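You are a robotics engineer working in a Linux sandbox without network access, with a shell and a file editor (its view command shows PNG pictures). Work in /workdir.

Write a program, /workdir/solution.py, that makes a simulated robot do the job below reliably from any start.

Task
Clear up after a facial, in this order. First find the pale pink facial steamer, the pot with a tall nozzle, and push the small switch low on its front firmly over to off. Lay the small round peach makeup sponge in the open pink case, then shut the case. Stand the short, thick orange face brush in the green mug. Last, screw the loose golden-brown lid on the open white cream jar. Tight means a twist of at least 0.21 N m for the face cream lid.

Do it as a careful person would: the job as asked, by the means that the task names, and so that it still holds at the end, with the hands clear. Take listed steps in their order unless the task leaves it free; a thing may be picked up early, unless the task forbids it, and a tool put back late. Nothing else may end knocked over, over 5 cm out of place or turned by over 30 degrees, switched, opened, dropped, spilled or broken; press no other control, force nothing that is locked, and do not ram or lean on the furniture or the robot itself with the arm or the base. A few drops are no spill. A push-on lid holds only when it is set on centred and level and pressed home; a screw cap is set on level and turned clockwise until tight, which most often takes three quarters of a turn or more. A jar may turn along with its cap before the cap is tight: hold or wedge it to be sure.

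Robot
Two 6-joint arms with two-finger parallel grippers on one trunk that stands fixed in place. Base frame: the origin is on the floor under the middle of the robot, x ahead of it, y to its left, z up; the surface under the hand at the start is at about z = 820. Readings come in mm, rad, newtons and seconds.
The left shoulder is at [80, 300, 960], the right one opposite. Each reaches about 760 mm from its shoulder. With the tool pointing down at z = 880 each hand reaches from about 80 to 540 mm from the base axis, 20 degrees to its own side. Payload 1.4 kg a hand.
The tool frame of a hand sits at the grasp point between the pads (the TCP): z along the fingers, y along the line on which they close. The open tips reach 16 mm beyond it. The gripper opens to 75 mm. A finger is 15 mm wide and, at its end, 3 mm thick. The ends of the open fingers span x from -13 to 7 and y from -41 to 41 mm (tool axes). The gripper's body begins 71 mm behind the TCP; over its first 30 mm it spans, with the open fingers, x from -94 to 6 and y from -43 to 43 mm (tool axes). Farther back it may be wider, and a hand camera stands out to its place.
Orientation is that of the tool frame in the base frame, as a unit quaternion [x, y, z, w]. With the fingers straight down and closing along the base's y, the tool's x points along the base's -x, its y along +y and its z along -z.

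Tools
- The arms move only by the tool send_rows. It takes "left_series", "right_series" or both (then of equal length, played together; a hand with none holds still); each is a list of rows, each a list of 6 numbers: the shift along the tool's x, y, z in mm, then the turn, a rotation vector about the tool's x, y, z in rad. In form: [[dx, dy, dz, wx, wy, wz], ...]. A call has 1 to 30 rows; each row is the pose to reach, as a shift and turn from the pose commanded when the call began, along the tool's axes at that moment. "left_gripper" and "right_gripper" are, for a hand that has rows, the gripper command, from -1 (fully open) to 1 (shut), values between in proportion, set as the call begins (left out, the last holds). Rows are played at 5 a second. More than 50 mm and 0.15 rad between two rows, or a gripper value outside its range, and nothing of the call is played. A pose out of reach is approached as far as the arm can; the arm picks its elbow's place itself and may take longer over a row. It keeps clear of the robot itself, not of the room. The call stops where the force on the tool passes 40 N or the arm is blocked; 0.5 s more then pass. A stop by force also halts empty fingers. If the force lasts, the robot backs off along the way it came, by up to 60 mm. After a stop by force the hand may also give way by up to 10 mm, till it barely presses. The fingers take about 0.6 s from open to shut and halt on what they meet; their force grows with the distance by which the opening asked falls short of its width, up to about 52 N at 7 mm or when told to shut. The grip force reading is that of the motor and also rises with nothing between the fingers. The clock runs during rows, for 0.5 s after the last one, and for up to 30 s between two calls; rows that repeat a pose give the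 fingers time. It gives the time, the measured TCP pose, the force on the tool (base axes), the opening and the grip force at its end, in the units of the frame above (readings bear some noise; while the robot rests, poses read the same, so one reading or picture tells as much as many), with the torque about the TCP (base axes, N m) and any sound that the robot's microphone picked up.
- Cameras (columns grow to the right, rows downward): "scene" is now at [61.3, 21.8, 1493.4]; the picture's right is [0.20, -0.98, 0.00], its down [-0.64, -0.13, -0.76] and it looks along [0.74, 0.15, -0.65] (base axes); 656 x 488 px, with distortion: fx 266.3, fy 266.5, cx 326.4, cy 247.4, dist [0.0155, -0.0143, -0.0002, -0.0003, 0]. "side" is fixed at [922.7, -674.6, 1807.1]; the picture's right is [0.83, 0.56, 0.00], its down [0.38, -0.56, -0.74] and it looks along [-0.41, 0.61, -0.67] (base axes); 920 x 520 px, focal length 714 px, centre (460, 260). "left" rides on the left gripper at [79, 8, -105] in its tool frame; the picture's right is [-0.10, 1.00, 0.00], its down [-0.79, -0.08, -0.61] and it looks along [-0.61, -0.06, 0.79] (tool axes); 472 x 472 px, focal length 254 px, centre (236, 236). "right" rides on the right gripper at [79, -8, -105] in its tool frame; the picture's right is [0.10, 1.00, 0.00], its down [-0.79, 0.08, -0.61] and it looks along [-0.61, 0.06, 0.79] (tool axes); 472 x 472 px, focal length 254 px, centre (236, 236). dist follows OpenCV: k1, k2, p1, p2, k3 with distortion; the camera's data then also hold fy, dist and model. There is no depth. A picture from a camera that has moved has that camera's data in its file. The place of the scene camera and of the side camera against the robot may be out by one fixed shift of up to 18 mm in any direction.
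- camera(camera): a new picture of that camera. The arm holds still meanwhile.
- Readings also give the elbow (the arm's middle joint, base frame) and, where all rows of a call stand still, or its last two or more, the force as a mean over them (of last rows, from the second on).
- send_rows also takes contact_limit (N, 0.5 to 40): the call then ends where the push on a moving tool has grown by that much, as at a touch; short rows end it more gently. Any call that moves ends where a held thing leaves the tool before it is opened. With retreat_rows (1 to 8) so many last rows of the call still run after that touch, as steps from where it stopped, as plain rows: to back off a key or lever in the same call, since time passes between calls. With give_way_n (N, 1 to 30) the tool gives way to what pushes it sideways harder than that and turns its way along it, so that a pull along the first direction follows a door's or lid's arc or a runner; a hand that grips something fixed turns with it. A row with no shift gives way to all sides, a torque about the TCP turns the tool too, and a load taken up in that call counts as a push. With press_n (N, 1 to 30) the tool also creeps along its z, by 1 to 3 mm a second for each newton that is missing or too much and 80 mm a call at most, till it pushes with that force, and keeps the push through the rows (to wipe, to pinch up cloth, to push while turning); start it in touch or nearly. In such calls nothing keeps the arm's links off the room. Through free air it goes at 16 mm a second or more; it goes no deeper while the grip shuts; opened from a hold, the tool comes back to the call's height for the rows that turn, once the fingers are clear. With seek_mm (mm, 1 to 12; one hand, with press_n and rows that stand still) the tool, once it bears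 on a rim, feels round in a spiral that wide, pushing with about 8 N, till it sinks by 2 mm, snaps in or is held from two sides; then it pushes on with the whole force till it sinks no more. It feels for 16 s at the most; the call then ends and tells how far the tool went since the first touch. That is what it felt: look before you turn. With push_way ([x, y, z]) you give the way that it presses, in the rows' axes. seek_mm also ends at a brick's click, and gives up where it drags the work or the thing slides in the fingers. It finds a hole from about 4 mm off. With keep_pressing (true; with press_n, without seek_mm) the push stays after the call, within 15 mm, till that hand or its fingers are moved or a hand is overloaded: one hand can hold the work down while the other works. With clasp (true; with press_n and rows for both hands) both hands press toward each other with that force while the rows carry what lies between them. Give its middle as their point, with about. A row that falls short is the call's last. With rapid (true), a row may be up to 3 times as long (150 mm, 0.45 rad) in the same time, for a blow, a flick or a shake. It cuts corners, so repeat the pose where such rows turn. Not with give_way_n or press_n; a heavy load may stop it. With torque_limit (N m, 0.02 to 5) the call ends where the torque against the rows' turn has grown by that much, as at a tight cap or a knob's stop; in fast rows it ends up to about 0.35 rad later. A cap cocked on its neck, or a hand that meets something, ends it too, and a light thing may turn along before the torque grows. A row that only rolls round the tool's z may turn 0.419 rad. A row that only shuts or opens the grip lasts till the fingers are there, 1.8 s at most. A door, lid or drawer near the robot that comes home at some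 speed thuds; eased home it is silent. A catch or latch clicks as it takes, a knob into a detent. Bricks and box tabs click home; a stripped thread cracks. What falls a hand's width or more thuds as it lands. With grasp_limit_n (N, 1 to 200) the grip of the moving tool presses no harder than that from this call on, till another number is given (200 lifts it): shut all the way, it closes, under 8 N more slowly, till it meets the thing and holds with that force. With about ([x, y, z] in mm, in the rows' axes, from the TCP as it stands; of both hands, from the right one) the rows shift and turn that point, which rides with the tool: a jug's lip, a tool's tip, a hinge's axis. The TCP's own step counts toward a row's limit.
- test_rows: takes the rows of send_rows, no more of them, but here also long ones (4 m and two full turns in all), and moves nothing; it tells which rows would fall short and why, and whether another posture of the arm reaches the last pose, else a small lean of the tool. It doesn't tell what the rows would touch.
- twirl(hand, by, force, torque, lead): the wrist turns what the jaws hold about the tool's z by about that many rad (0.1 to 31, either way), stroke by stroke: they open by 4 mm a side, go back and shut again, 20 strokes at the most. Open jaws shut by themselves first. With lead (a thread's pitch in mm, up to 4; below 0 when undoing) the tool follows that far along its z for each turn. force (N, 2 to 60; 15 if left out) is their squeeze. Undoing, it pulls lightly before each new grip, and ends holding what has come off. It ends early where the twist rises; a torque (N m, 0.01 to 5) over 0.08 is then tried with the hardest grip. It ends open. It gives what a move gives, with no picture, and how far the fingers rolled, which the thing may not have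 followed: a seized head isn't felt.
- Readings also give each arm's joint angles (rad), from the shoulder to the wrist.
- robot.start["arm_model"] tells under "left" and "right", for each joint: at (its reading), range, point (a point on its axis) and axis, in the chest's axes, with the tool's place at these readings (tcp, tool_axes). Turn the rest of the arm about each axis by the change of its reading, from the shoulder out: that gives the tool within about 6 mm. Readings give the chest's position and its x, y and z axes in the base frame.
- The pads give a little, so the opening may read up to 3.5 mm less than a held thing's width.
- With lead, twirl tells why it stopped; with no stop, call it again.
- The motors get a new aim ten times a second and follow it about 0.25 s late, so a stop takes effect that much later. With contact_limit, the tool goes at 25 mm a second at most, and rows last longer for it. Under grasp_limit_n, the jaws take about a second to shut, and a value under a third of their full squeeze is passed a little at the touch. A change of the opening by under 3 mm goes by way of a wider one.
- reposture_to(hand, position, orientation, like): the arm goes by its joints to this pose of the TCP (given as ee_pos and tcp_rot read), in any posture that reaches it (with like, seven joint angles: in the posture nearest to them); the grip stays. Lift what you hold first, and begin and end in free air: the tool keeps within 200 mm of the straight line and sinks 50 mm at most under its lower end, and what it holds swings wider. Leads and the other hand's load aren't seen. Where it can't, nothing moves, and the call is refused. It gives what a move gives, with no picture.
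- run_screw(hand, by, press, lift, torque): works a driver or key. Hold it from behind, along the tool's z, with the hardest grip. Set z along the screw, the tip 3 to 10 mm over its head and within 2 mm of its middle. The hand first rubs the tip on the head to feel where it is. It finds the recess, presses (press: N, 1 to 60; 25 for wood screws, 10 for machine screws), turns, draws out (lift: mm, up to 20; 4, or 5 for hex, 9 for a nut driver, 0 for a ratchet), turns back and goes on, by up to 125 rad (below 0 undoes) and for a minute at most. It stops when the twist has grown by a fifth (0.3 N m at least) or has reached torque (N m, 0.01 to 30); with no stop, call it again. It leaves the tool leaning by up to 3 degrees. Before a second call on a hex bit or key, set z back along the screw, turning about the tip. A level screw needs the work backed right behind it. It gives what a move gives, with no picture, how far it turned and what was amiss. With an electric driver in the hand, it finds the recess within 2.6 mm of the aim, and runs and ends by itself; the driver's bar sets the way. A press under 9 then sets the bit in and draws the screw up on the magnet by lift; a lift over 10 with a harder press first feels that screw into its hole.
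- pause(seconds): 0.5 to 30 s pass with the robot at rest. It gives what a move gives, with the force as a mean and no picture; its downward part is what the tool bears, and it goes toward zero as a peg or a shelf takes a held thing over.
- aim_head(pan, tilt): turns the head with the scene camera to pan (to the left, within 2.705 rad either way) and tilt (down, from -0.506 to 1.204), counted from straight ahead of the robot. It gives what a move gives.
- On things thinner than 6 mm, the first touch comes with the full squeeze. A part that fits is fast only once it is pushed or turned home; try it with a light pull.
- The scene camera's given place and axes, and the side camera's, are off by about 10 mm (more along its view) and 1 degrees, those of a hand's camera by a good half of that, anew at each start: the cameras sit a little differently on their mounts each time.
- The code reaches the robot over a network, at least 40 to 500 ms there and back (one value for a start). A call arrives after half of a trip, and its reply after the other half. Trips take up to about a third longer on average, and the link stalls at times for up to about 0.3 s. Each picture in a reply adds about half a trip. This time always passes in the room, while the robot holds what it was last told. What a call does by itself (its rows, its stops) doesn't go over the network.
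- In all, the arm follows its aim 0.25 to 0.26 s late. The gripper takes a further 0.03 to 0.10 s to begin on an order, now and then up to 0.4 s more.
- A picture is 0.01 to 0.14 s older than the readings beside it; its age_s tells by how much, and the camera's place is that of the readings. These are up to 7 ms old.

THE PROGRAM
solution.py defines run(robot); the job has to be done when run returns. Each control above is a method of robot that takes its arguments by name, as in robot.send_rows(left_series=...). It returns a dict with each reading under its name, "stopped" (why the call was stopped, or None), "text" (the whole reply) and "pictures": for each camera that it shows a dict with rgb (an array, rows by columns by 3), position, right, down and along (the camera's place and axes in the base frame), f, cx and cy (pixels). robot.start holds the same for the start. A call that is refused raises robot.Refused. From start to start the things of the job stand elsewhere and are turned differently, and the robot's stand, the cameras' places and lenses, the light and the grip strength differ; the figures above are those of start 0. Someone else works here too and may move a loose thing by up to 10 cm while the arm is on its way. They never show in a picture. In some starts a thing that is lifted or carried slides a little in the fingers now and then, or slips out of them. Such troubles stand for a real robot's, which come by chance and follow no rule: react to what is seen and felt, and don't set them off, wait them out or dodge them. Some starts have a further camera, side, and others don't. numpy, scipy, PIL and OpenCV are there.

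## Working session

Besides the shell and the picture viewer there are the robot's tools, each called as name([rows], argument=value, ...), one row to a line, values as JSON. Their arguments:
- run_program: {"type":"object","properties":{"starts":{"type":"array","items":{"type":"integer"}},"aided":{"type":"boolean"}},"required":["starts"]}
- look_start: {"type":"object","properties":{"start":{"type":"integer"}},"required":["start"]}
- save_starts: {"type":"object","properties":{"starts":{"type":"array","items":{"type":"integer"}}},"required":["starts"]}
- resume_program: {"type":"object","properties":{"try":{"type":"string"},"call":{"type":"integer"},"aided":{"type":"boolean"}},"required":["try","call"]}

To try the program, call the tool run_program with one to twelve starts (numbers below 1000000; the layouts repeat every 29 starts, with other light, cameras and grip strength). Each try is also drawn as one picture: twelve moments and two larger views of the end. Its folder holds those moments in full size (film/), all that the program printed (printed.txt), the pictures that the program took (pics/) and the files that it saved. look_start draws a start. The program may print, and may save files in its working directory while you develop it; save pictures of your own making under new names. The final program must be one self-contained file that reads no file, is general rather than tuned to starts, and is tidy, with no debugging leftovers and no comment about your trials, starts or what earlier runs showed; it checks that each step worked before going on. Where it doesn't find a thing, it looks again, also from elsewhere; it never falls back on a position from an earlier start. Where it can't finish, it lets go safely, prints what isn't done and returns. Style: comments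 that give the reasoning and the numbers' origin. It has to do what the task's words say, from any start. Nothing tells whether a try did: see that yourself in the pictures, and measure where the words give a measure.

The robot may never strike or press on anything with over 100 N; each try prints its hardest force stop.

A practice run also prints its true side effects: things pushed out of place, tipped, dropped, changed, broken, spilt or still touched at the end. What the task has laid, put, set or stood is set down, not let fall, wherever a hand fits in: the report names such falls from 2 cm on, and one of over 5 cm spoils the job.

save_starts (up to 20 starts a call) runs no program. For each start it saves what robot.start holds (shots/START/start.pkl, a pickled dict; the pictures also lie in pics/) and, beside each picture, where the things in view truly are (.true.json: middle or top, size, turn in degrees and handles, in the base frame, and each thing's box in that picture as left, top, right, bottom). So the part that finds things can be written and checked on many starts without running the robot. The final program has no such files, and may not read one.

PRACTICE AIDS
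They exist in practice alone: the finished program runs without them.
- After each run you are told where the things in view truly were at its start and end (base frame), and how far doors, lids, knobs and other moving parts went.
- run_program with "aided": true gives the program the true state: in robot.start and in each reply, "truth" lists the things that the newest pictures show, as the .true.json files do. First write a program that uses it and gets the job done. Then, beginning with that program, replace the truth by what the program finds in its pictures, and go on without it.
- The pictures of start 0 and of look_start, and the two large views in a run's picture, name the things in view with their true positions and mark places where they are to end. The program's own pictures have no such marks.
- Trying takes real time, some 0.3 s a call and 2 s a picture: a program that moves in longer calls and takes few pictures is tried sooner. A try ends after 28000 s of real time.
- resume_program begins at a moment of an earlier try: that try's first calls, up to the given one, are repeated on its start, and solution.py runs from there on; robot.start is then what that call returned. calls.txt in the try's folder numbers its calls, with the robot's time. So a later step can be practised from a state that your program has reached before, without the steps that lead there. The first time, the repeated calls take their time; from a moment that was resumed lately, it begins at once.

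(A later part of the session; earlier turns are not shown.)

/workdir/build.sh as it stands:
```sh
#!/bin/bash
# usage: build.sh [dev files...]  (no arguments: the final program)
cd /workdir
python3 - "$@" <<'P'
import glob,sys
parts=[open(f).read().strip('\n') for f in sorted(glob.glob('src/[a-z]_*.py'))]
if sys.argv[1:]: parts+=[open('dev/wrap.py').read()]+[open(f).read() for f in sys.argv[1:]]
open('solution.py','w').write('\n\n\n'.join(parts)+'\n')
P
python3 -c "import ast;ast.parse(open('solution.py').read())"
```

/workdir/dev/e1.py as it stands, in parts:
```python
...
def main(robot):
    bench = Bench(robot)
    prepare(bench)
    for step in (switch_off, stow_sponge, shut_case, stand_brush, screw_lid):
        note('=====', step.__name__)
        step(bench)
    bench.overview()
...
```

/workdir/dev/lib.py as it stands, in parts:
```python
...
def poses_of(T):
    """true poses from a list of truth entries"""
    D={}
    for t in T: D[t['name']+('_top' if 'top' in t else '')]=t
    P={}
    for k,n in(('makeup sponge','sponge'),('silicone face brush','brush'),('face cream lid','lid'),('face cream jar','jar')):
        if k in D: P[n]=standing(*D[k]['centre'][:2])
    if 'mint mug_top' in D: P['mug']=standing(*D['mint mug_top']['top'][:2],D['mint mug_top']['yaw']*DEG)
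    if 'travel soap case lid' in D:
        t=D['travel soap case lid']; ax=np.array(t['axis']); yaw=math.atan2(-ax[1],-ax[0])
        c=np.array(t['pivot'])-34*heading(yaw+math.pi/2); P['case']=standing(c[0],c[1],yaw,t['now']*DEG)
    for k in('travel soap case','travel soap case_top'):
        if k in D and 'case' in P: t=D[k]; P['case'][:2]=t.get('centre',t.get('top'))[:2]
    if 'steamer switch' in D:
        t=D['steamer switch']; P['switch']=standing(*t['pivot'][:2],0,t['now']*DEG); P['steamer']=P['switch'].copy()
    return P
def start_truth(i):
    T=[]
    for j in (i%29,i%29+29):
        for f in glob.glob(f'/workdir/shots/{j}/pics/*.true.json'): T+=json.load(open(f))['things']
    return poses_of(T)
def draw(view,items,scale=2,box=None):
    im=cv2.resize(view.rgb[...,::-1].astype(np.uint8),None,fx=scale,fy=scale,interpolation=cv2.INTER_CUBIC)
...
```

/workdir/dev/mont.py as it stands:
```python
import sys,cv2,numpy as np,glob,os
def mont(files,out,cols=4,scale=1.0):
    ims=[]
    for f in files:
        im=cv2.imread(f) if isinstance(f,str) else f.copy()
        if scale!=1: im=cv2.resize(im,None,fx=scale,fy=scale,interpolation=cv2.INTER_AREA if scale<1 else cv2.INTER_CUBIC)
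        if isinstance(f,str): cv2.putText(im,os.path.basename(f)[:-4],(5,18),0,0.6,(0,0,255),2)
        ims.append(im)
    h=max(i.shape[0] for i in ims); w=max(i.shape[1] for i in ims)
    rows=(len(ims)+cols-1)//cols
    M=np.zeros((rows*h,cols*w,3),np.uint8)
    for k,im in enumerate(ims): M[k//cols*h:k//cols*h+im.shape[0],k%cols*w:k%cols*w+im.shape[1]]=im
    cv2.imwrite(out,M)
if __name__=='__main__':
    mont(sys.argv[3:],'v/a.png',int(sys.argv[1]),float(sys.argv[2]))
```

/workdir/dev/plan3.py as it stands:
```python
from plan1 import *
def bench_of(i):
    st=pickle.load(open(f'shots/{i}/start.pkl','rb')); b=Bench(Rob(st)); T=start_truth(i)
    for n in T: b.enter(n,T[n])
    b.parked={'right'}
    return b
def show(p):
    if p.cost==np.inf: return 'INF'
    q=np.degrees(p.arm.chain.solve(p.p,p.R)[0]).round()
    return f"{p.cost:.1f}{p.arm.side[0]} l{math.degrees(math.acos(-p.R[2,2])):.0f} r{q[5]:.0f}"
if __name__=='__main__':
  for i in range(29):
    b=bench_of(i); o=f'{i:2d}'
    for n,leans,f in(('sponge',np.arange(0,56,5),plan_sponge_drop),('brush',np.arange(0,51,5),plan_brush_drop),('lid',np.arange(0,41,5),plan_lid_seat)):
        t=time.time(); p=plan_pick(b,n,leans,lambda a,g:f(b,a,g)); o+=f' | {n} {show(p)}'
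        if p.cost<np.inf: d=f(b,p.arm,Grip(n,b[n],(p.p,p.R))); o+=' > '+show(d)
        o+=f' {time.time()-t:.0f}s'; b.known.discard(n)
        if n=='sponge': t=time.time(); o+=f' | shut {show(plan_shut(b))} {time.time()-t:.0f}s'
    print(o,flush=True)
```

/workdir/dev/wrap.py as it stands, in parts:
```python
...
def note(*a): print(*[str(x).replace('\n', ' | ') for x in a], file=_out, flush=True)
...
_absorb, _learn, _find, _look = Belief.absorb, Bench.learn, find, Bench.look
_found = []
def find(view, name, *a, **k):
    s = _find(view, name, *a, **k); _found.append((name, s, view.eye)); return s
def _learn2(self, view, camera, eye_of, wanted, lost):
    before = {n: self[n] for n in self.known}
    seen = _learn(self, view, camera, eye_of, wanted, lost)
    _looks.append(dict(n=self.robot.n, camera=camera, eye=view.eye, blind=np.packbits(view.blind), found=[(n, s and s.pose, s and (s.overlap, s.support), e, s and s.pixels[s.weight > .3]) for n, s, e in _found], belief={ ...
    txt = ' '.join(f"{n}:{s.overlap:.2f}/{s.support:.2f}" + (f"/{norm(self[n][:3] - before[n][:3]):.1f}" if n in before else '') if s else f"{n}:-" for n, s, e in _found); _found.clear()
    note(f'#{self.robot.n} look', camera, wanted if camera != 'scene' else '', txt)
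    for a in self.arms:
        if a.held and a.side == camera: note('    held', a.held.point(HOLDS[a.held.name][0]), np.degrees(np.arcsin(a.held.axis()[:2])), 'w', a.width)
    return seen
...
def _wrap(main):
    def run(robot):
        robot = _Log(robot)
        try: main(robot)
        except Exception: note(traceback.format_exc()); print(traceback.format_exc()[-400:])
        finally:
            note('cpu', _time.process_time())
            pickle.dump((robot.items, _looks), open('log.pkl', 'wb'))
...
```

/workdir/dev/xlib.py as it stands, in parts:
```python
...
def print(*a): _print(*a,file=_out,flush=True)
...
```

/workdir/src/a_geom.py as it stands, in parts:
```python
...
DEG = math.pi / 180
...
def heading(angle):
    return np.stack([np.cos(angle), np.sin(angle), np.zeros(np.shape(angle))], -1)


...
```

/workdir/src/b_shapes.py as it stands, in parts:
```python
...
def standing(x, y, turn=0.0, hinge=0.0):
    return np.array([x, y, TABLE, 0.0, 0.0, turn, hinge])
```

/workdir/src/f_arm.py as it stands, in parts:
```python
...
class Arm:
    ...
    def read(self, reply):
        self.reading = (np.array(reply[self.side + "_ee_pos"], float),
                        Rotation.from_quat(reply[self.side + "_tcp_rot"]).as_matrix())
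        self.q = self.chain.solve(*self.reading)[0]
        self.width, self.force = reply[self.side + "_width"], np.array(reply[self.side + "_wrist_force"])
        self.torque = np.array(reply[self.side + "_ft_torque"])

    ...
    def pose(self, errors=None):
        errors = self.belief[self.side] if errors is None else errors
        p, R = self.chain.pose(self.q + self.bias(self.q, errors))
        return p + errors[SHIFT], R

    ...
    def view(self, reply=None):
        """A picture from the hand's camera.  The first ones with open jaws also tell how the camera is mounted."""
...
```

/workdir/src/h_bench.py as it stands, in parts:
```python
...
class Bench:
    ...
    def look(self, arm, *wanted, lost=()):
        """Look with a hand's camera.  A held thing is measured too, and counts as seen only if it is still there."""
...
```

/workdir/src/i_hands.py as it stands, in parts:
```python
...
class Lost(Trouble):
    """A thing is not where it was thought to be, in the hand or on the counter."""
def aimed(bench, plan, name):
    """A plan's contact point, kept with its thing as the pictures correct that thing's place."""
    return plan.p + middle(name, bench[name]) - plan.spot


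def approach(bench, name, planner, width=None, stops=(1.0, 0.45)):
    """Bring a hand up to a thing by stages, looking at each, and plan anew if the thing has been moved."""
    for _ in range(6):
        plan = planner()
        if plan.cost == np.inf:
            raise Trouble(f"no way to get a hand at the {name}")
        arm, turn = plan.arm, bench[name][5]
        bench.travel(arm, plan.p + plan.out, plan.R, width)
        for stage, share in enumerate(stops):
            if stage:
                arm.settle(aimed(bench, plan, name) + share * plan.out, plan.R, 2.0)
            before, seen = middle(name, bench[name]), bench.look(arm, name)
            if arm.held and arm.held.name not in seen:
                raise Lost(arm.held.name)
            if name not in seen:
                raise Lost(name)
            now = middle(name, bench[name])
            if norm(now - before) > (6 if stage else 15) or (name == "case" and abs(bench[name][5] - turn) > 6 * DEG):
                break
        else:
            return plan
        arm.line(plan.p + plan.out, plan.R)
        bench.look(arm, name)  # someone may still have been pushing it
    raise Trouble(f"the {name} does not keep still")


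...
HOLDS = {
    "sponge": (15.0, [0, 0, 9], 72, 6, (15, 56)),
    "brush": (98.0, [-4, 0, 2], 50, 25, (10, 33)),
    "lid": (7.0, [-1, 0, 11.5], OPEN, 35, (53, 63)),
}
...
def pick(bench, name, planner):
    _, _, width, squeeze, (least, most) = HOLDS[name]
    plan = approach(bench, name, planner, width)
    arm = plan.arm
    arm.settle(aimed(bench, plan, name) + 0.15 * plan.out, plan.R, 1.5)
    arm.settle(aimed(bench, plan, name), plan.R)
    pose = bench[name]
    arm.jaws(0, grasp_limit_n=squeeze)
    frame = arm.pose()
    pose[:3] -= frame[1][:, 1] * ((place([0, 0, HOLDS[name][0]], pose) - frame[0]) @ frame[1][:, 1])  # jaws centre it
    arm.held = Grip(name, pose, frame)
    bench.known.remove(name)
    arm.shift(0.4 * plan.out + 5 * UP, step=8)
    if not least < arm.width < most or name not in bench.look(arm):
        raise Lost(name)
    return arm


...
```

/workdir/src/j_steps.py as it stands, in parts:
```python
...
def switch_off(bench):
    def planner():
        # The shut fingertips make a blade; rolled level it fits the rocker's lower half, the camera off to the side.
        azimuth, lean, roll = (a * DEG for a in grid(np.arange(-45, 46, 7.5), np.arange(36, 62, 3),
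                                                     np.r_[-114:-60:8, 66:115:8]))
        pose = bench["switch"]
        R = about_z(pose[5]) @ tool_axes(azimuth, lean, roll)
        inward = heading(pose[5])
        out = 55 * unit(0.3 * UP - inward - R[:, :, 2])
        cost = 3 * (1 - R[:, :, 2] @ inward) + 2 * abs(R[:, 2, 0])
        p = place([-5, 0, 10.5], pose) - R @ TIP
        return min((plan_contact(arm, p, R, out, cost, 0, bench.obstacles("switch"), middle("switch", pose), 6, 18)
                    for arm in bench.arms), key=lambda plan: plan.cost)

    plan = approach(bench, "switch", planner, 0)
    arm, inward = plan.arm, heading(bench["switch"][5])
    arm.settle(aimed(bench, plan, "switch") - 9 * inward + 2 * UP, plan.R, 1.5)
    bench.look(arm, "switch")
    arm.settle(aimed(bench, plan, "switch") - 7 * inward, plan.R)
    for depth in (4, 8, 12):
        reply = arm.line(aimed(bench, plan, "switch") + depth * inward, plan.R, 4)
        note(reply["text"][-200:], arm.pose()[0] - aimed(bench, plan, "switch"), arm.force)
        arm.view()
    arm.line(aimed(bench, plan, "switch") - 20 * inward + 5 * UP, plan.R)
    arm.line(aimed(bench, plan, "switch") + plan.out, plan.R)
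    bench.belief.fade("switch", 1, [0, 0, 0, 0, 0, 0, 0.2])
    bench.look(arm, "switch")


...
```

```bash
cd /workdir && python3 - <<'P'
s=open('dev/lib.py').read()
s=s.replace("    if 'mint mug_top' in D:","    if 'tooth mug' in D: t=D['tooth mug']; P['mug']=standing(*(np.array(t['centre'])-17.5*heading(t['yaw']*DEG))[:2],t['yaw']*DEG)\n    if 'mint mug_top' in D:")
open('dev/lib.py','w').write(s)
P
python3 - <<'P'
import sys; sys.path.insert(0,'/workdir/dev')
from lib import *
for i in (0,2,3):
    for f in glob.glob(f'/workdir/shots/{i}/pics/*scene.true.json'):
        for t in json.load(open(f))['things']:
            if 'mug' in t['name']: print(i,t)
print([i for i in range(29) if 'mug' not in start_truth(i)],[ (i,[n for n in ('sponge','brush','lid','jar','case','switch') if n not in start_truth(i)]) for i in range(29) if len(start_truth(i))<8])
P
timeout 560 python3 dev/plan3.py
```

```text
0 {'name': 'mint mug', 'top': [508.0, 537.0, 824.0], 'size': [47.0, 47.0], 'yaw': 56.0}
0 {'name': 'tooth mug', 'centre': [517.0, 550.0, 869.0], 'size': [111.0, 76.0, 98.0], 'yaw': 56.0, 'tilt': 0, 'foot_top_z': [820.0, 918.0], 'box': [171, 273, 202, 302]}
2 {'name': 'mint mug', 'top': [406.0, 471.0, 824.0], 'size': [47.0, 47.0], 'yaw': -166.0}
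2 {'name': 'tooth mug', 'centre': [391.0, 467.0, 869.0], 'size': [111.0, 76.0, 98.0], 'yaw': -166.0, 'tilt': 0, 'foot_top_z': [820.0, 918.0], 'box': [182, 203, 214, 254]}
3 {'name': 'mint mug', 'top': [485.0, 519.0, 824.0], 'size': [47.0, 47.0], 'yaw': -159.0}
3 {'name': 'tooth mug', 'centre': [470.0, 513.0, 869.0], 'size': [111.0, 76.0, 98.0], 'yaw': -159.0, 'tilt': 0, 'foot_top_z': [820.0, 918.0], 'box': [147, 161, 157, 167]}
[5] [(5, []), (10, ['lid'])]
 0 | sponge 0.3l l40 r-22 > 0.2l l36 r-7 0s | shut 1.2r l35 r26 0s | brush 0.5l l40 r-4 > 0.5l l40 r2 0s | lid 0.1l l10 r-3 > 0.1l l10 r18 0s
 1 | sponge INF 0s | shut 1.1r l43 r33 0s | brush 0.5l l40 r1 > 0.5l l40 r-2 0s | lid 0.3l l20 r-1 > 0.2l l20 r21 0s
 2 | sponge 0.7l l45 r-21 > 0.7l l42 r-43 1s | shut 1.0r l34 r-14 0s | brush 0.5l l30 r-1 > 0.5l l30 r4 0s | lid 0.2l l10 r-3 > 0.1l l10 r18 0s
 3 | sponge 0.6l l40 r-16 > 0.6l l42 r-7 1s | shut 1.1r l35 r24 0s | brush 0.5l l30 r-3 > 0.5l l30 r3 0s | lid 0.2l l10 r-4 > 0.1l l10 r27 0s
 4 | sponge 0.2l l35 r-2 > 0.2l l36 r-12 0s | shut 1.1r l23 r11 0s | brush 0.4l l20 r4 > 0.3l l20 r0 0s | lid 0.2l l10 r-38 > 0.1l l10 r26 0sTraceback (most recent call last):
  File "/workdir/dev/plan3.py", line 15, in <module>
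    t=time.time(); p=plan_pick(b,n,leans,lambda a,g:f(b,a,g)); o+=f' | {n} {show(p)}'
                     ~~~~~~~~~^^^^^^^^^^^^^^^^^^^^^^^^^^^^^^^
  File "/workdir/src/i_hands.py", line 63, in plan_pick
    total, k = cheapest(cost, lambda ks: [follow_up(plans[k].arm, Grip(name, pose, (plans[k].p, plans[k].R))).cost
               ~~~~~~~~^^^^^^^^^^^^^^^^^^^^^^^^^^^^^^^^^^^^^^^^^^^^^^^^^^^^^^^^^^^^^^^^^^^^^^^^^^^^^^^^^^^^^^^^^^^
                                          for k in ks], batch=1)
                                          ^^^^^^^^^^^^^^^^^^^^^^
  File "/workdir/src/g_room.py", line 97, in cheapest
    total = cost[chunk] + extra(chunk)
                          ~~~~~^^^^^^^
  File "/workdir/src/i_hands.py", line 63, in <lambda>
    total, k = cheapest(cost, lambda ks: [follow_up(plans[k].arm, Grip(name, pose, (plans[k].p, plans[k].R))).cost
                                          ~~~~~~~~~^^^^^^^^^^^^^^^^^^^^^^^^^^^^^^^^^^^^^^^^^^^^^^^^^^^^^^^^^^
  File "/workdir/dev/plan3.py", line 15, in <lambda>
    t=time.time(); p=plan_pick(b,n,leans,lambda a,g:f(b,a,g)); o+=f' | {n} {show(p)}'
                                                    ~^^^^^^^
  File "/workdir/src/j_steps.py", line 113, in plan_brush_drop
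    p = bench["mug"][:3] + 5 * UP - R @ grip.point(0) - 55 * R @ grip.axis() * [1, 1, 0]
        ~~~~~^^^^^^^
  File "/workdir/src/h_bench.py", line 38, in __getitem__
    return self.belief[name]
           ~~~~~~~~~~~^^^^^^
  File "/workdir/src/e_belief.py", line 17, in __getitem__
    return self.mean[self.slots[name]]
                     ~~~~~~~~~~^^^^^^
KeyError: 'mug'
```

```bash
cd /workdir && python3 - <<'P'
s=open('dev/lib.py').read()
s=s.replace("    return poses_of(T)\n","    P=poses_of(T); P.setdefault('mug',standing(450,520)); P.setdefault('lid',standing(P['sponge'][0]-140,P['sponge'][1]+60))\n    return P\n")
open('dev/lib.py','w').write(s)
P
timeout 560 python3 dev/plan3.py; ./build.sh dev/e1.py
```

```text
 0 | sponge 0.3l l40 r-22 > 0.2l l36 r-7 0s | shut 1.2r l35 r26 0s | brush 0.5l l40 r-4 > 0.5l l40 r2 0s | lid 0.1l l10 r-3 > 0.1l l10 r18 0s
 1 | sponge INF 0s | shut 1.1r l43 r33 0s | brush 0.5l l40 r1 > 0.5l l40 r-2 0s | lid 0.3l l20 r-1 > 0.2l l20 r21 0s
 2 | sponge 0.7l l45 r-21 > 0.7l l42 r-43 1s | shut 1.0r l34 r-14 0s | brush 0.5l l30 r-1 > 0.5l l30 r4 0s | lid 0.2l l10 r-3 > 0.1l l10 r18 0s
 3 | sponge 0.6l l40 r-16 > 0.6l l42 r-7 1s | shut 1.1r l35 r24 0s | brush 0.5l l30 r-3 > 0.5l l30 r3 0s | lid 0.2l l10 r-4 > 0.1l l10 r27 0s
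 4 | sponge 0.2l l35 r-2 > 0.2l l36 r-12 0s | shut 1.1r l23 r11 0s | brush 0.4l l20 r4 > 0.3l l20 r0 0s | lid 0.2l l10 r-38 > 0.1l l10 r26 1s
 5 | sponge 0.4l l35 r-8 > 0.3l l36 r-51 0s | shut 1.1r l38 r-23 0s | brush 0.4l l25 r1 > 0.4l l25 r1 0s | lid 0.2l l10 r-57 > 0.1l l10 r18 0s
 6 | sponge 0.3l l35 r-8 > 0.3l l36 r-25 0s | shut 1.1r l31 r-5 0s | brush 0.4l l20 r2 > 0.3l l20 r-4 0s | lid 0.3l l25 r1 > 0.3l l25 r23 0s
 7 | sponge 0.4l l40 r-22 > 0.3l l36 r-15 1s | shut 1.3r l42 r23 0s | brush 0.4l l20 r3 > 0.4l l20 r-4 0s | lid 0.2l l15 r-3 > 0.1l l15 r20 0s
 8 | sponge 0.7l l45 r26 > 0.5l l42 r-19 0s | shut 1.1r l29 r-2 0s | brush 0.6l l40 r-2 > 0.6l l40 r-0 0s | lid 0.2l l15 r-1 > 0.1l l15 r24 0s
 9 | sponge 0.5l l40 r-22 > 0.4l l36 r42 1s | shut 1.7r l49 r74 0s | brush 0.5l l25 r-3 > 0.5l l25 r-2 0s | lid 0.2l l15 r-3 > 0.1l l15 r22 0s
10 | sponge 1.0r l35 r3 > 0.5r l18 r31 1s | shut 1.0r l34 r-42 0s | brush 0.5l l40 r0 > 0.5l l40 r4 0s | lid 0.2l l15 r2 > 0.1l l15 r26 0s
11 | sponge 1.1r l35 r-3 > 0.7r l18 r-65 3s | shut 0.8l l31 r-59 0s | brush 0.4l l20 r5 > 0.4l l20 r-2 0s | lid 0.2l l15 r0 > 0.2l l15 r18 0s
12 | sponge 1.7l l50 r-29 > 1.6l l54 r-19 1s | shut 1.1r l29 r5 0s | brush 0.4l l25 r-4 > 0.4l l25 r0 0s | lid 0.1l l10 r-3 > 0.1l l10 r19 0s
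13 | sponge 0.8r l45 r8 > 0.5r l36 r62 1s | shut 0.7l l30 r44 0s | brush 0.5l l30 r-4 > 0.5l l30 r-5 0s | lid 0.5l l5 r94 > 0.1l l5 r19 0s
14 | sponge 0.7r l40 r-12 > 0.4r l36 r28 2s | shut 0.8l l42 r8 0s | brush 0.3l l20 r3 > 0.3l l20 r4 0s | lid 0.4l l25 r0 > 0.3l l25 r26 0s
15 | sponge 0.4l l35 r2 > 0.4l l36 r56 0s | shut 1.8l l55 r-45 0s | brush 0.5l l25 r5 > 0.5l l25 r-3 0s | lid 0.6l l30 r1 > 0.5l l30 r27 0s
16 | sponge 0.6r l45 r-1 > 0.3r l36 r31 1s | shut 1.4l l60 r15 0s | brush 0.5l l30 r2 > 0.5l l30 r-0 0s | lid 0.1l l10 r-3 > 0.1l l10 r22 0s
17 | sponge 0.5l l35 r-4 > 0.4l l36 r58 0s | shut 1.7l l48 r-47 0s | brush 0.4l l25 r-3 > 0.4l l25 r-2 0s | lid 0.4l l25 r-3 > 0.3l l25 r29 0s
18 | sponge 0.7r l45 r-1 > 0.3r l36 r-49 1s | shut 1.9r l49 r44 0s | brush 0.4l l20 r-1 > 0.3l l20 r-4 0s | lid 0.3l l10 r-3 > 0.3l l10 r-25 0s
19 | sponge 0.6l l45 r-21 > 0.6l l42 r1 1s | shut 1.6r l56 r37 0s | brush 0.4l l25 r-3 > 0.4l l25 r3 0s | lid 0.1l l10 r-3 > 0.1l l10 r22 0s
20 | sponge 1.4r l40 r-1 > 0.9r l18 r37 2s | shut 1.0r l30 r-35 0s | brush 0.4l l20 r-1 > 0.4l l20 r-0 0s | lid 0.6l l30 r-3 > 0.4l l30 r24 0s
21 | sponge 1.3l l45 r-21 > 1.2l l48 r-12 1s | shut 2.0r l56 r14 0s | brush 0.6l l40 r2 > 0.6l l40 r2 0s | lid 0.1l l10 r-3 > 0.1l l10 r26 0s
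22 | sponge 3.2l l45 r-21 > 3.2l l55 r-42 3s | shut 1.1r l34 r-35 0s | brush 0.4l l20 r-2 > 0.3l l20 r3 0s | lid 0.1l l10 r-3 > 0.1l l10 r18 0s
23 | sponge 1.3l l35 r-4 > 0.9l l18 r-19 1s | shut 0.7l l34 r51 0s | brush 0.5l l25 r3 > 0.5l l25 r2 0s | lid 1.0l l40 r-43 > 0.5l l40 r20 0s
24 | sponge 0.4l l30 r-3 > 0.3l l18 r-29 1s | shut 0.7l l31 r45 0s | brush 0.5l l25 r1 > 0.4l l25 r3 0s | lid 0.1l l10 r-5 > 0.1l l10 r19 0s
25 | sponge 0.5l l35 r2 > 0.5l l36 r-68 1s | shut 1.0r l30 r-48 0s | brush 0.6l l40 r-1 > 0.5l l40 r1 0s | lid 0.3l l20 r1 > 0.2l l20 r17 0s
26 | sponge 0.4l l35 r-2 > 0.4l l36 r-25 2s | shut 1.0r l31 r-8 0s | brush 0.4l l20 r-3 > 0.3l l20 r-1 0s | lid 0.1l l10 r0 > 0.1l l10 r22 0s
27 | sponge INF 0s | shut 0.7l l34 r25 0s | brush 0.9l l40 r76 > 0.5l l40 r-2 0s | lid 0.3l l0 r76 > 0.1l l0 r26 0s
28 | sponge 5.3r l50 r-7 > 2.6r l49 r78 1s | shut 1.1l l60 r44 0s | brush 0.5l l40 r3 > 0.5l l40 r-2 0s | lid 0.2l l20 r4 > 0.2l l20 r18 0s
```

run_program(starts=[0], aided=true)

```text
start 0: the program ran to its end; ended at 60 s after 48 calls; force stops 0; side effects: puff is still touched; picture: runs/008_start0/film.png
truly, at the start (base frame, mm): steamer switch middle [726.0, 165.0, 836.0], turned to 9.0 degrees (shut -9.0, open 9.0); makeup sponge middle [610.0, 30.0, 834.0]; travel soap case top [507.0, -102.0, 823.0], turned -140.0 degrees; travel soap case lid middle [533.0, -133.0, 892.0], turned to 100.0 degrees (shut 0.0, open 140.0); silicone face brush middle [509.0, 258.0, 879.0], turned -180.0 degrees; mint mug top [508.0, 537.0, 824.0], turned 56.0 degrees; face cream jar middle [417.0, 175.0, 843.0], turned 44.0 degrees; electric toothbrush middle [419.0, -380.0, 840.0], turned -90.0 degrees; mouthwash bottle middle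 [450.0, -450.0, 904.0], turned -90.0 degrees; mouthwash cap middle [450.0, -450.0, 982.0], turned -90.0 degrees; electric toothbrush middle [429.0, -495.0, 840.0], turned -90.0 degrees; face cream lid middle [470.0, 90.0, 826.0], turned -90.0 degrees; travel soap case middle [507.0, -102.0, 838.0], turned -140.0 degrees; tooth mug middle [517.0, 550.0, 869.0], turned 56.0 degrees; nail polish cap middle [650.0, -200.0, 858.0], turned -90.0 degrees; folded glasses middle [650.0, 420.0, 841.0], turned -85.0 degrees
truly, at the end (base frame, mm): steamer switch middle [734.0, 166.0, 836.0], turned to -9.0 degrees (shut -9.0, open 9.0); makeup sponge middle [601.0, 33.0, 855.0]; travel soap case top [507.0, -102.0, 823.0], turned -140.0 degrees; travel soap case lid middle [533.0, -133.0, 892.0], turned to 100.0 degrees (shut 0.0, open 140.0); silicone face brush middle [509.0, 258.0, 879.0], turned -180.0 degrees; mint mug top [508.0, 537.0, 824.0], turned 56.0 degrees; face cream jar middle [417.0, 175.0, 843.0], turned 44.0 degrees; face cream lid middle [470.0, 90.0, 826.0], turned -90.0 degrees; travel soap case middle [507.0, -102.0, 838.0], turned -140.0 degrees; gel nail tip middle [740.0, -107.0, 849.0], turned -90.0 degrees; gel nail tip middle [740.0, -126.0, 849.0], turned -90.0 degrees; gel nail tip middle [740.0, -145.0, 849.0], turned -90.0 degrees; nail tip stand middle [740.0, -145.0, 833.0], turned -90.0 degrees; nail polish cap middle [650.0, -200.0, 858.0], turned -90.0 degrees; nail polish bottle middle [650.0, -200.0, 837.0], turned -90.0 degrees; gel nail tip middle [740.0, -164.0, 849.0], turned -90.0 degrees
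truly, parts that move: steamer switch turns from -9 (shut) to 9 (open) degrees: 9 at the start, -9 to 9 on the way, -9 at the end; travel soap case lid turns from 0 (shut) to 140 (open) degrees: 100 at the start, 100 to 100 on the way, 100 at the end; hand soap pump slides from 0 (shut) to 12 (open) mm: -0 at the start, -0 to -0 on the way, -0 at the end; left bench drawer slides from 0 (shut) to 400 (open) mm: 0 at the start, 0 to 0 on the way, 0 at the end; UV start key slides from 0 (shut) to 3 (open) mm: -0 at the start, -0 to -0 on the way, -0 at the end; steamer nozzle turns from 0 (shut) to 45 (open) degrees: -0 at the start, -0 to -0 on the way, -0 at the end
  File "solution.py", line 1405, in main
    step(bench)
    ~~~~^^^^^^^
  File "solution.py", line 1197, in stow_sponge
    arm = pick(bench, "sponge", lambda: plan_pick(bench, "sponge", np.arange(0, 56, 5),
                                                  lambda arm, grip: plan_sponge_drop(bench, arm, grip)))
  File "solution.py", line 1137, in pick
    raise Lost(name)
<run_path>.Lost: sponge
```

```bash
cd /workdir && cat runs/008_start0/out.txt | cut -c1-330; ls runs/008_start0/pics; python3 dev/mont.py 4 0.8 runs/008_start0/pics/*left*.png
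```

```text
#3 travel left [ 360.  300. 1030.] q [ 0. 84. 73. -0. -0. -0.] lean 12
#5 travel right [ 360. -300. 1030.] q [-0. 84. 73. -0.  0.  0.] lean 12
#8 look scene  brush:0.82/1.00 case:0.98/0.95 jar:0.74/0.77 lid:0.92/1.00 mug:0.97/0.99 sponge:0.96/1.00 steamer:0.90/0.74
===== switch_off
#8 travel left [660.5 172.7 860.2] q [-21.  40.  77. -95.  18. -79.] lean 60
#11 look left ('switch',) steamer:0.73/0.00/9.6 switch:0.79/0.00/9.4
#14 settle 3x [689.1 163.2 848.5] err [-0.3 -0.4 -1.9] [0.1 0.4 0.1] F [-0.2  0.5 -0.3]
#15 look left ('switch',) steamer:0.79/0.33/1.1 switch:0.79/0.61/1.0
#18 settle 3x [702.2 163.8 840.9] err [ 0.1 -0.2  0.4] [ 0.3 -0.1 -0. ] F [-5.7  1.8  1.3]
    MOVED ['switch']
#19 look left ('switch',) steamer:- switch:0.83/0.38/3.9
#24 settle 5x [703.5 167.7 838.9] err [ 0.7 -0.  -0.2] [-0.  -0.3 -0.1] F [ 1.8 -0.2  1.6]
] | left joints allow a turn about the tool's z of: [0.524, -3.491] | chest position: [-0.0, 0.0, 959.9] | chest axes: [[1.0, 0.0, 0.0001], [0.0, 1.0, 0.0], [-0.0001, 0.0, 1.0]] | head pan, tilt: [0.3, 0.899] [ 0.2 -0.1 -3.5] [-14.2   3.7   2.3]
#27 send_rows STOPPED None {'heard': 'click'}
 allow a turn about the tool's z of: [0.524, -3.491] | chest position: [-0.1, 0.0, 959.9] | chest axes: [[1.0, 0.0, 0.0001], [0.0, 1.0, 0.0], [-0.0001, 0.0, 1.0]] | head pan, tilt: [0.3, 0.899] | heard: click [ 4.  -0.8 -3.8] [-8.   1.4  2.3]
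 1223.1] | left joints allow a turn about the tool's z of: [0.524, -3.491] | chest position: [-0.0, 0.0, 959.9] | chest axes: [[1.0, 0.0, 0.0], [0.0, 1.0, 0.0], [0.0, 0.0, 1.0]] | head pan, tilt: [0.3, 0.899] [10.1  0.2 -4.2] [-7.9  1.9  2.2]
    MOVED ['steamer', 'switch']
#33 look left ('switch',) steamer:0.88/0.37/8.1 switch:0.83/0.33/8.4
===== stow_sponge
#33 travel left [589.5  53.5 895.4] q [-22.  40.  44. -40. -18. -23.] lean 40
#35 look left ('sponge',) case:0.98/0.54/1.3 sponge:0.98/0.19/1.4
#37 settle 2x [598.   41.2 866.2] err [ 0.3 -1.5  0.1] [-0.2 -0.1  0.2] F [ 2.4 -0.7  0.1]
#38 look left ('sponge',) case:0.98/0.71/0.7 sponge:0.98/0.61/0.2
#39 settle 1x [603.6  35.1 850.2] err [ 0.4  0.7 -0.9] [ 0. -0. -0.] F [-10.5   4.6  -0.1]
#45 settle 6x [606.2  32.  842.1] err [ 0.8 -0.3 -3.3] [ 0.2 -0.1  0. ] F [ 9.9 -3.6 -0.2]
#48 look left () sponge:- case:0.98/0.67/0.8
    held [-3.2  0.   5.3] [-39.6   0.3] w 25.7
Traceback (most recent call last): |   File "solution.py", line 1357, in run |     try: main(robot) |          ~~~~^^^^^^^ |   File "solution.py", line 1405, in main |     step(bench) |     ~~~~^^^^^^^ |   File "solution.py", line 1197, in stow_sponge |     arm = pick(bench, "sponge", lambda: plan_pick(bench, "sponge", np.arange
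cpu 3.86261946
000_left.json
000_left.png
000_right.json
000_right.png
000_scene.json
000_scene.png
000_side.json
000_side.png
010_scene.json
010_scene.png
014_left.json
014_left.png
019_left.json
019_left.png
023_left.json
023_left.png
031_left.json
031_left.png
034_left.json
034_left.png
036_left.json
036_left.png
039_left.json
039_left.png
042_left.json
042_left.png
045_left.json
045_left.png
057_left.json
057_left.png
```

View /workdir/v/a.png

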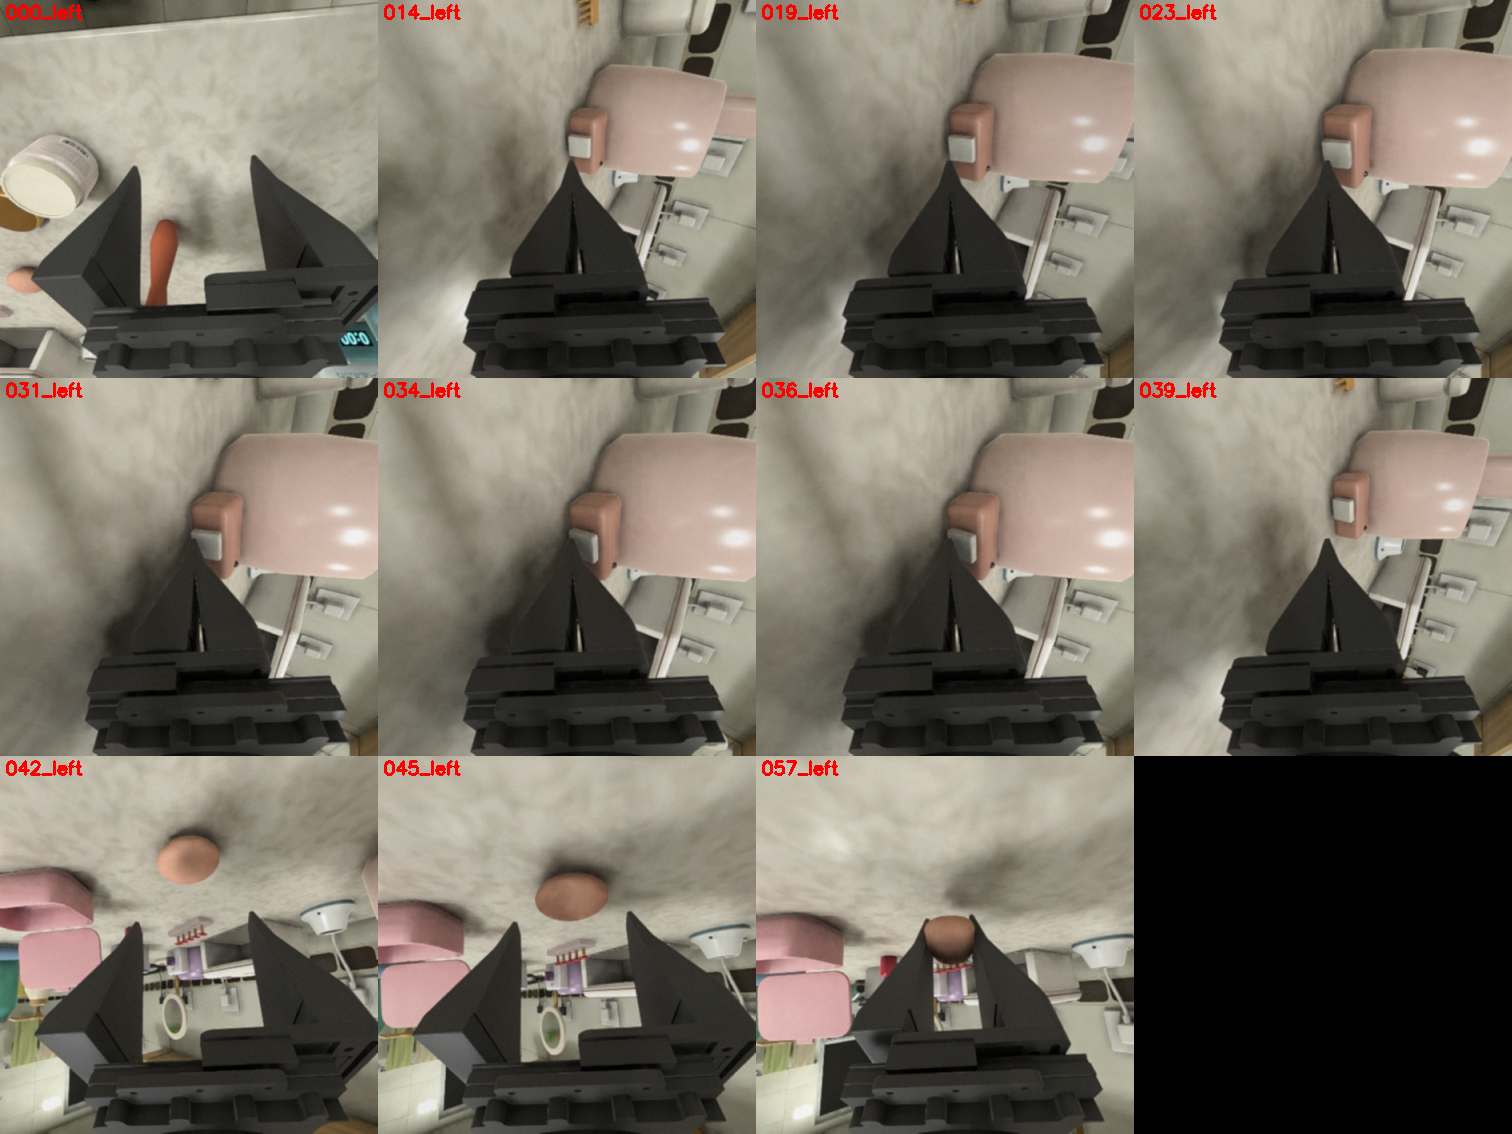

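```bash
cd /workdir && python3 - <<'P'
import re
s=open('src/i_hands.py').read()
s=s.replace('''            if arm.held and arm.held.name not in seen:
                raise Lost(arm.held.name)
''','''            if arm.held and arm.width < HOLDS[arm.held.name][4][0]:
                raise Lost(arm.held.name)
''')
s=s.replace('''    if not least < arm.width < most or name not in bench.look(arm):
        raise Lost(name)
''','''    if not least < arm.width < most:
        raise Lost(name)
    bench.look(arm)
''')
s=s.replace('"sponge": (15.0, [0, 0, 9], 72, 6, (15, 56))','"sponge": (15.0, [0, 0, 7], 72, 3, (12, 56))')
open('src/i_hands.py','w').write(s)
s=open('src/j_steps.py').read()
s=s.replace('''        note(reply["text"][-200:], arm.pose()[0] - aimed(bench, plan, "switch"), arm.force)
        arm.view()
''','''        note(reply.get("heard"), arm.pose()[0] - aimed(bench, plan, "switch"), arm.force)
        if reply.get("heard"): break
''').replace('reply["text"][-200:]','reply.get("heard")')
open('src/j_steps.py','w').write(s)
s=open('dev/wrap.py').read()
s=s.replace('''    s = _find(view, name, *a, **k); _found.append((name, s, view.eye)); return s''','''    s = _find(view, name, *a, **k)
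    if s: s.sup0 = s.support
    _found.append((name, s, view.eye)); return s''').replace('s.overlap, s.support','s.overlap, s.sup0').replace('{s.support:.2f}','{s.sup0:.2f}')
s=s.replace("note(traceback.format_exc()); print(traceback.format_exc()[-400:])","note(traceback.format_exc()[-900:]); print(traceback.format_exc()[-200:])")
open('dev/wrap.py','w').write(s)
s=open('dev/e1.py').read()
s=s.replace("(switch_off, stow_sponge, shut_case, stand_brush, screw_lid)","(stow_sponge, shut_case, stand_brush, screw_lid)")
s=s.replace("        step(bench)\n","        try: step(bench)\n        except Trouble: note(traceback.format_exc()[-600:])\n")
open('dev/e1.py','w').write(s)
P
./build.sh dev/e1.py
```

```text
(no output)
```

run_program(starts=[0], aided=true)

```text
start 0: the program ran to its end; ended at 80 s after 62 calls; force stops 0; side effects: none; picture: runs/009_start0/film.png
truly, at the start (base frame, mm): steamer switch middle [726.0, 165.0, 836.0], turned to 9.0 degrees (shut -9.0, open 9.0); makeup sponge middle [610.0, 30.0, 834.0]; travel soap case top [507.0, -102.0, 823.0], turned -140.0 degrees; travel soap case lid middle [533.0, -133.0, 892.0], turned to 100.0 degrees (shut 0.0, open 140.0); silicone face brush middle [509.0, 258.0, 879.0], turned -180.0 degrees; mint mug top [508.0, 537.0, 824.0], turned 56.0 degrees; face cream jar middle [417.0, 175.0, 843.0], turned 44.0 degrees; electric toothbrush middle [419.0, -380.0, 840.0], turned -90.0 degrees; mouthwash bottle middle [450.0, -450.0, 904.0], turned -90.0 degrees; mouthwash cap middle [450.0, -450.0, 982.0], turned -90.0 degrees; electric toothbrush middle [429.0, -495.0, 840.0], turned -90.0 degrees; face cream lid middle [470.0, 90.0, 826.0], turned -90.0 degrees; travel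 soap case middle [507.0, -102.0, 838.0], turned -140.0 degrees; tooth mug middle [517.0, 550.0, 869.0], turned 56.0 degrees; nail polish cap middle [650.0, -200.0, 858.0], turned -90.0 degrees; folded glasses middle [650.0, 420.0, 841.0], turned -85.0 degrees
truly, at the end (base frame, mm): steamer switch middle [726.0, 165.0, 836.0], turned to 9.0 degrees (shut -9.0, open 9.0); makeup sponge middle [490.0, -94.0, 838.0]; travel soap case top [493.0, -96.0, 823.0], turned -147.0 degrees; travel soap case lid middle [493.0, -95.0, 859.0], turned to -0.0 degrees (shut 0.0, open 140.0); silicone face brush middle [509.0, 258.0, 879.0], turned -180.0 degrees; mint mug top [508.0, 537.0, 824.0], turned 56.0 degrees; face cream jar middle [417.0, 175.0, 843.0], turned 44.0 degrees; travel soap case middle [493.0, -96.0, 838.0], turned -147.0 degrees; nail polish cap middle [650.0, -200.0, 858.0], turned -90.0 degrees; nail polish bottle middle [650.0, -200.0, 837.0], turned -90.0 degrees; face cream lid middle [470.0, 90.0, 826.0], turned -90.0 degrees; gel nail tip middle [740.0, -107.0, 849.0], turned -90.0 degrees; gel nail tip middle [740.0, -126.0, 849.0], turned -90.0 degrees; gel nail tip middle [740.0, -145.0, 849.0], turned -90.0 degrees; middle bench drawer middle [560.0, -151.0, 669.0], slid to 0.0 (shut 0.0, open 400.0); gel nail tip middle [740.0, -164.0, 849.0], turned -90.0 degrees
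truly, parts that move: steamer switch turns from -9 (shut) to 9 (open) degrees: 9 at the start, 9 to 9 on the way, 9 at the end; travel soap case lid turns from 0 (shut) to 140 (open) degrees: 100 at the start, -0 to 100 on the way, -0 at the end; hand soap pump slides from 0 (shut) to 12 (open) mm: -0 at the start, -0 to -0 on the way, -0 at the end; left bench drawer slides from 0 (shut) to 400 (open) mm: 0 at the start, 0 to 0 on the way, 0 at the end; middle bench drawer slides from 0 (shut) to 400 (open) mm: 0 at the start, 0 to 0 on the way, 0 at the end; toothbrush key slides from 0 (shut) to 3 (open) mm: 0.3 at the start, 0.3 to 0.3 on the way, 0.3 at the end
 12)
  File "solution.py", line 884, in plan_contact
    return Plan(total, arm, p[k], R[k], out[k], spot)
                            ~^^^
IndexError: index 0 is out of bounds for axis 0 with size 0
```

```bash
cd /workdir && cat runs/009_start0/out.txt | cut -c1-260; python3 dev/mont.py 5 0.66 $(ls runs/009_start0/pics/*.png | tail -n +6)
```

```text
#3 travel left [ 360.  300. 1030.] q [ 0. 84. 73. -0. -0. -0.] lean 12
#5 travel right [ 360. -300. 1030.] q [-0. 84. 73. -0.  0.  0.] lean 12
#8 look scene  brush:0.83/1.00 case:0.98/0.94 jar:0.81/0.81 lid:0.92/1.00 mug:0.97/1.00 sponge:0.96/1.00 steamer:0.90/0.74
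===== stow_sponge
#8 travel left [589.6  59.5 893.9] q [-21.  40.  45. -41. -18. -23.] lean 40
#11 look left ('sponge',) case:0.98/0.90/4.6 sponge:0.98/1.00/6.2
#12 settle 1x [595.9  42.8 864.7] err [ 1.1 -0.2  0.9] [-0.4  0.1 -0.1] F [-0.5  1.4 -0.5]
#13 look left ('sponge',) case:0.98/0.67/2.5 sponge:0.98/1.00/2.0
#15 settle 2x [602.8  35.7 848.7] err [1.3 0.1 0.6] [ 0.2 -0.3  0.1] F [-0.8 -0.1  0.9]
#18 settle 3x [605.4  32.5 840.7] err [ 0.4  0.8 -0.3] [0.3 0.1 0. ] F [-15.4   5.8   0.8]
#21 look left () sponge:0.97/0.76 case:0.99/0.87/2.2
    held [1.  0.1 8.4] [-34.4   0.8] w 39.1
#21 travel left [ 503.9 -100.5  893. ] q [-41.  33.  31. -34.  -5.  -7.] lean 36
#23 look left ('case',) sponge:0.95/0.71 case:0.98/0.83/1.3
    held [-1.2  0.  13. ] [-29.4   0.2] w 39.1
#27 settle 4x [ 502.6 -100.3  888.3] err [-0.2 -0.7 -1.6] [-0.1 -0.1  0.1] F [ 0.6 -0.8  1.4]
#28 look left ('case',) sponge:0.95/0.74 case:0.98/0.85/0.4
    held [-2.7 -0.2 15.4] [-27.8   0.7] w 39.1
#29 settle 1x [ 502.5 -100.   869.5] err [-0.4  0.2  0.1] [-0.  -0.1 -0. ] F [ 2.9 -2.   1.4]
#31 settle 2x [ 502.5 -100.   846. ] err [-0.1  0.4 -1. ] [0.  0.1 0.1] F [-1.2  0.7  2.5]
#36 look left ('case',) case:0.95/0.93/0.3
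===== shut_case
#36 travel right [ 540.3 -161.3  953.9] q [  7.  54.  55. -29.  33.  24.] lean 42
#36 travel left [ 360.  300. 1030.] q [ 0. 84. 73. -0. -0. -0.] lean 12
#41 look right ('case',) brush:- case:0.85/0.92/1.1 jar:0.71/0.71/0.5 lid:0.95/1.00/0.9 mug:0.79/0.65/1.2 steamer:- switch:-
#44 settle 3x [ 540.4 -162.5  954. ] err [-0.1  0.5 -0.5] [0.2 0.1 0.1] F [-7.5  0.2 -1.3]
    MOVED ['jar']
#45 look right ('case',) brush:- case:0.86/0.94/0.5 jar:0.80/0.80/8.3 lid:0.95/1.00/1.4 mug:0.77/0.41/2.9 steamer:- switch:-
#47 settle 2x [ 539.9 -162.5  918.9] err [-0.3 -0.2 -1.1] [ 0.2 -0.  -0.1] F [-1.6 -0.4  1.8]
None [ 6.9  0.1 -0.5]
None [5.2 0.9 0.5]
None [ 1.4 -0.6  1.1]
#54 send_rows STOPPED None {'heard': 'click'}
click [ 1.7  2.  -0.2] [0.6 0.2 4.1]
None [ 2.2  2.1 -1.1] [-8.  -1.9  5.1]
None [ 5.1  3.7 -1.8] [-5.2 -1.7  7.4]
    MOVED ['jar']
#62 look right ('case',) brush:- case:0.99/0.93/15.4 jar:0.81/0.81/3.3 lid:0.95/1.00/0.3 mug:0.95/0.80/3.4
===== stand_brush
k) |                           ~~~~~^^^^^^^ |   File "solution.py", line 1117, in <lambda> |     total, k = cheapest(cost, lambda ks: [follow_up(plans[k].arm, Grip(name, pose, (plans[k].p, plans[k].R))).cost |                                           ~~~~~~~~
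cpu 3.866650954
```

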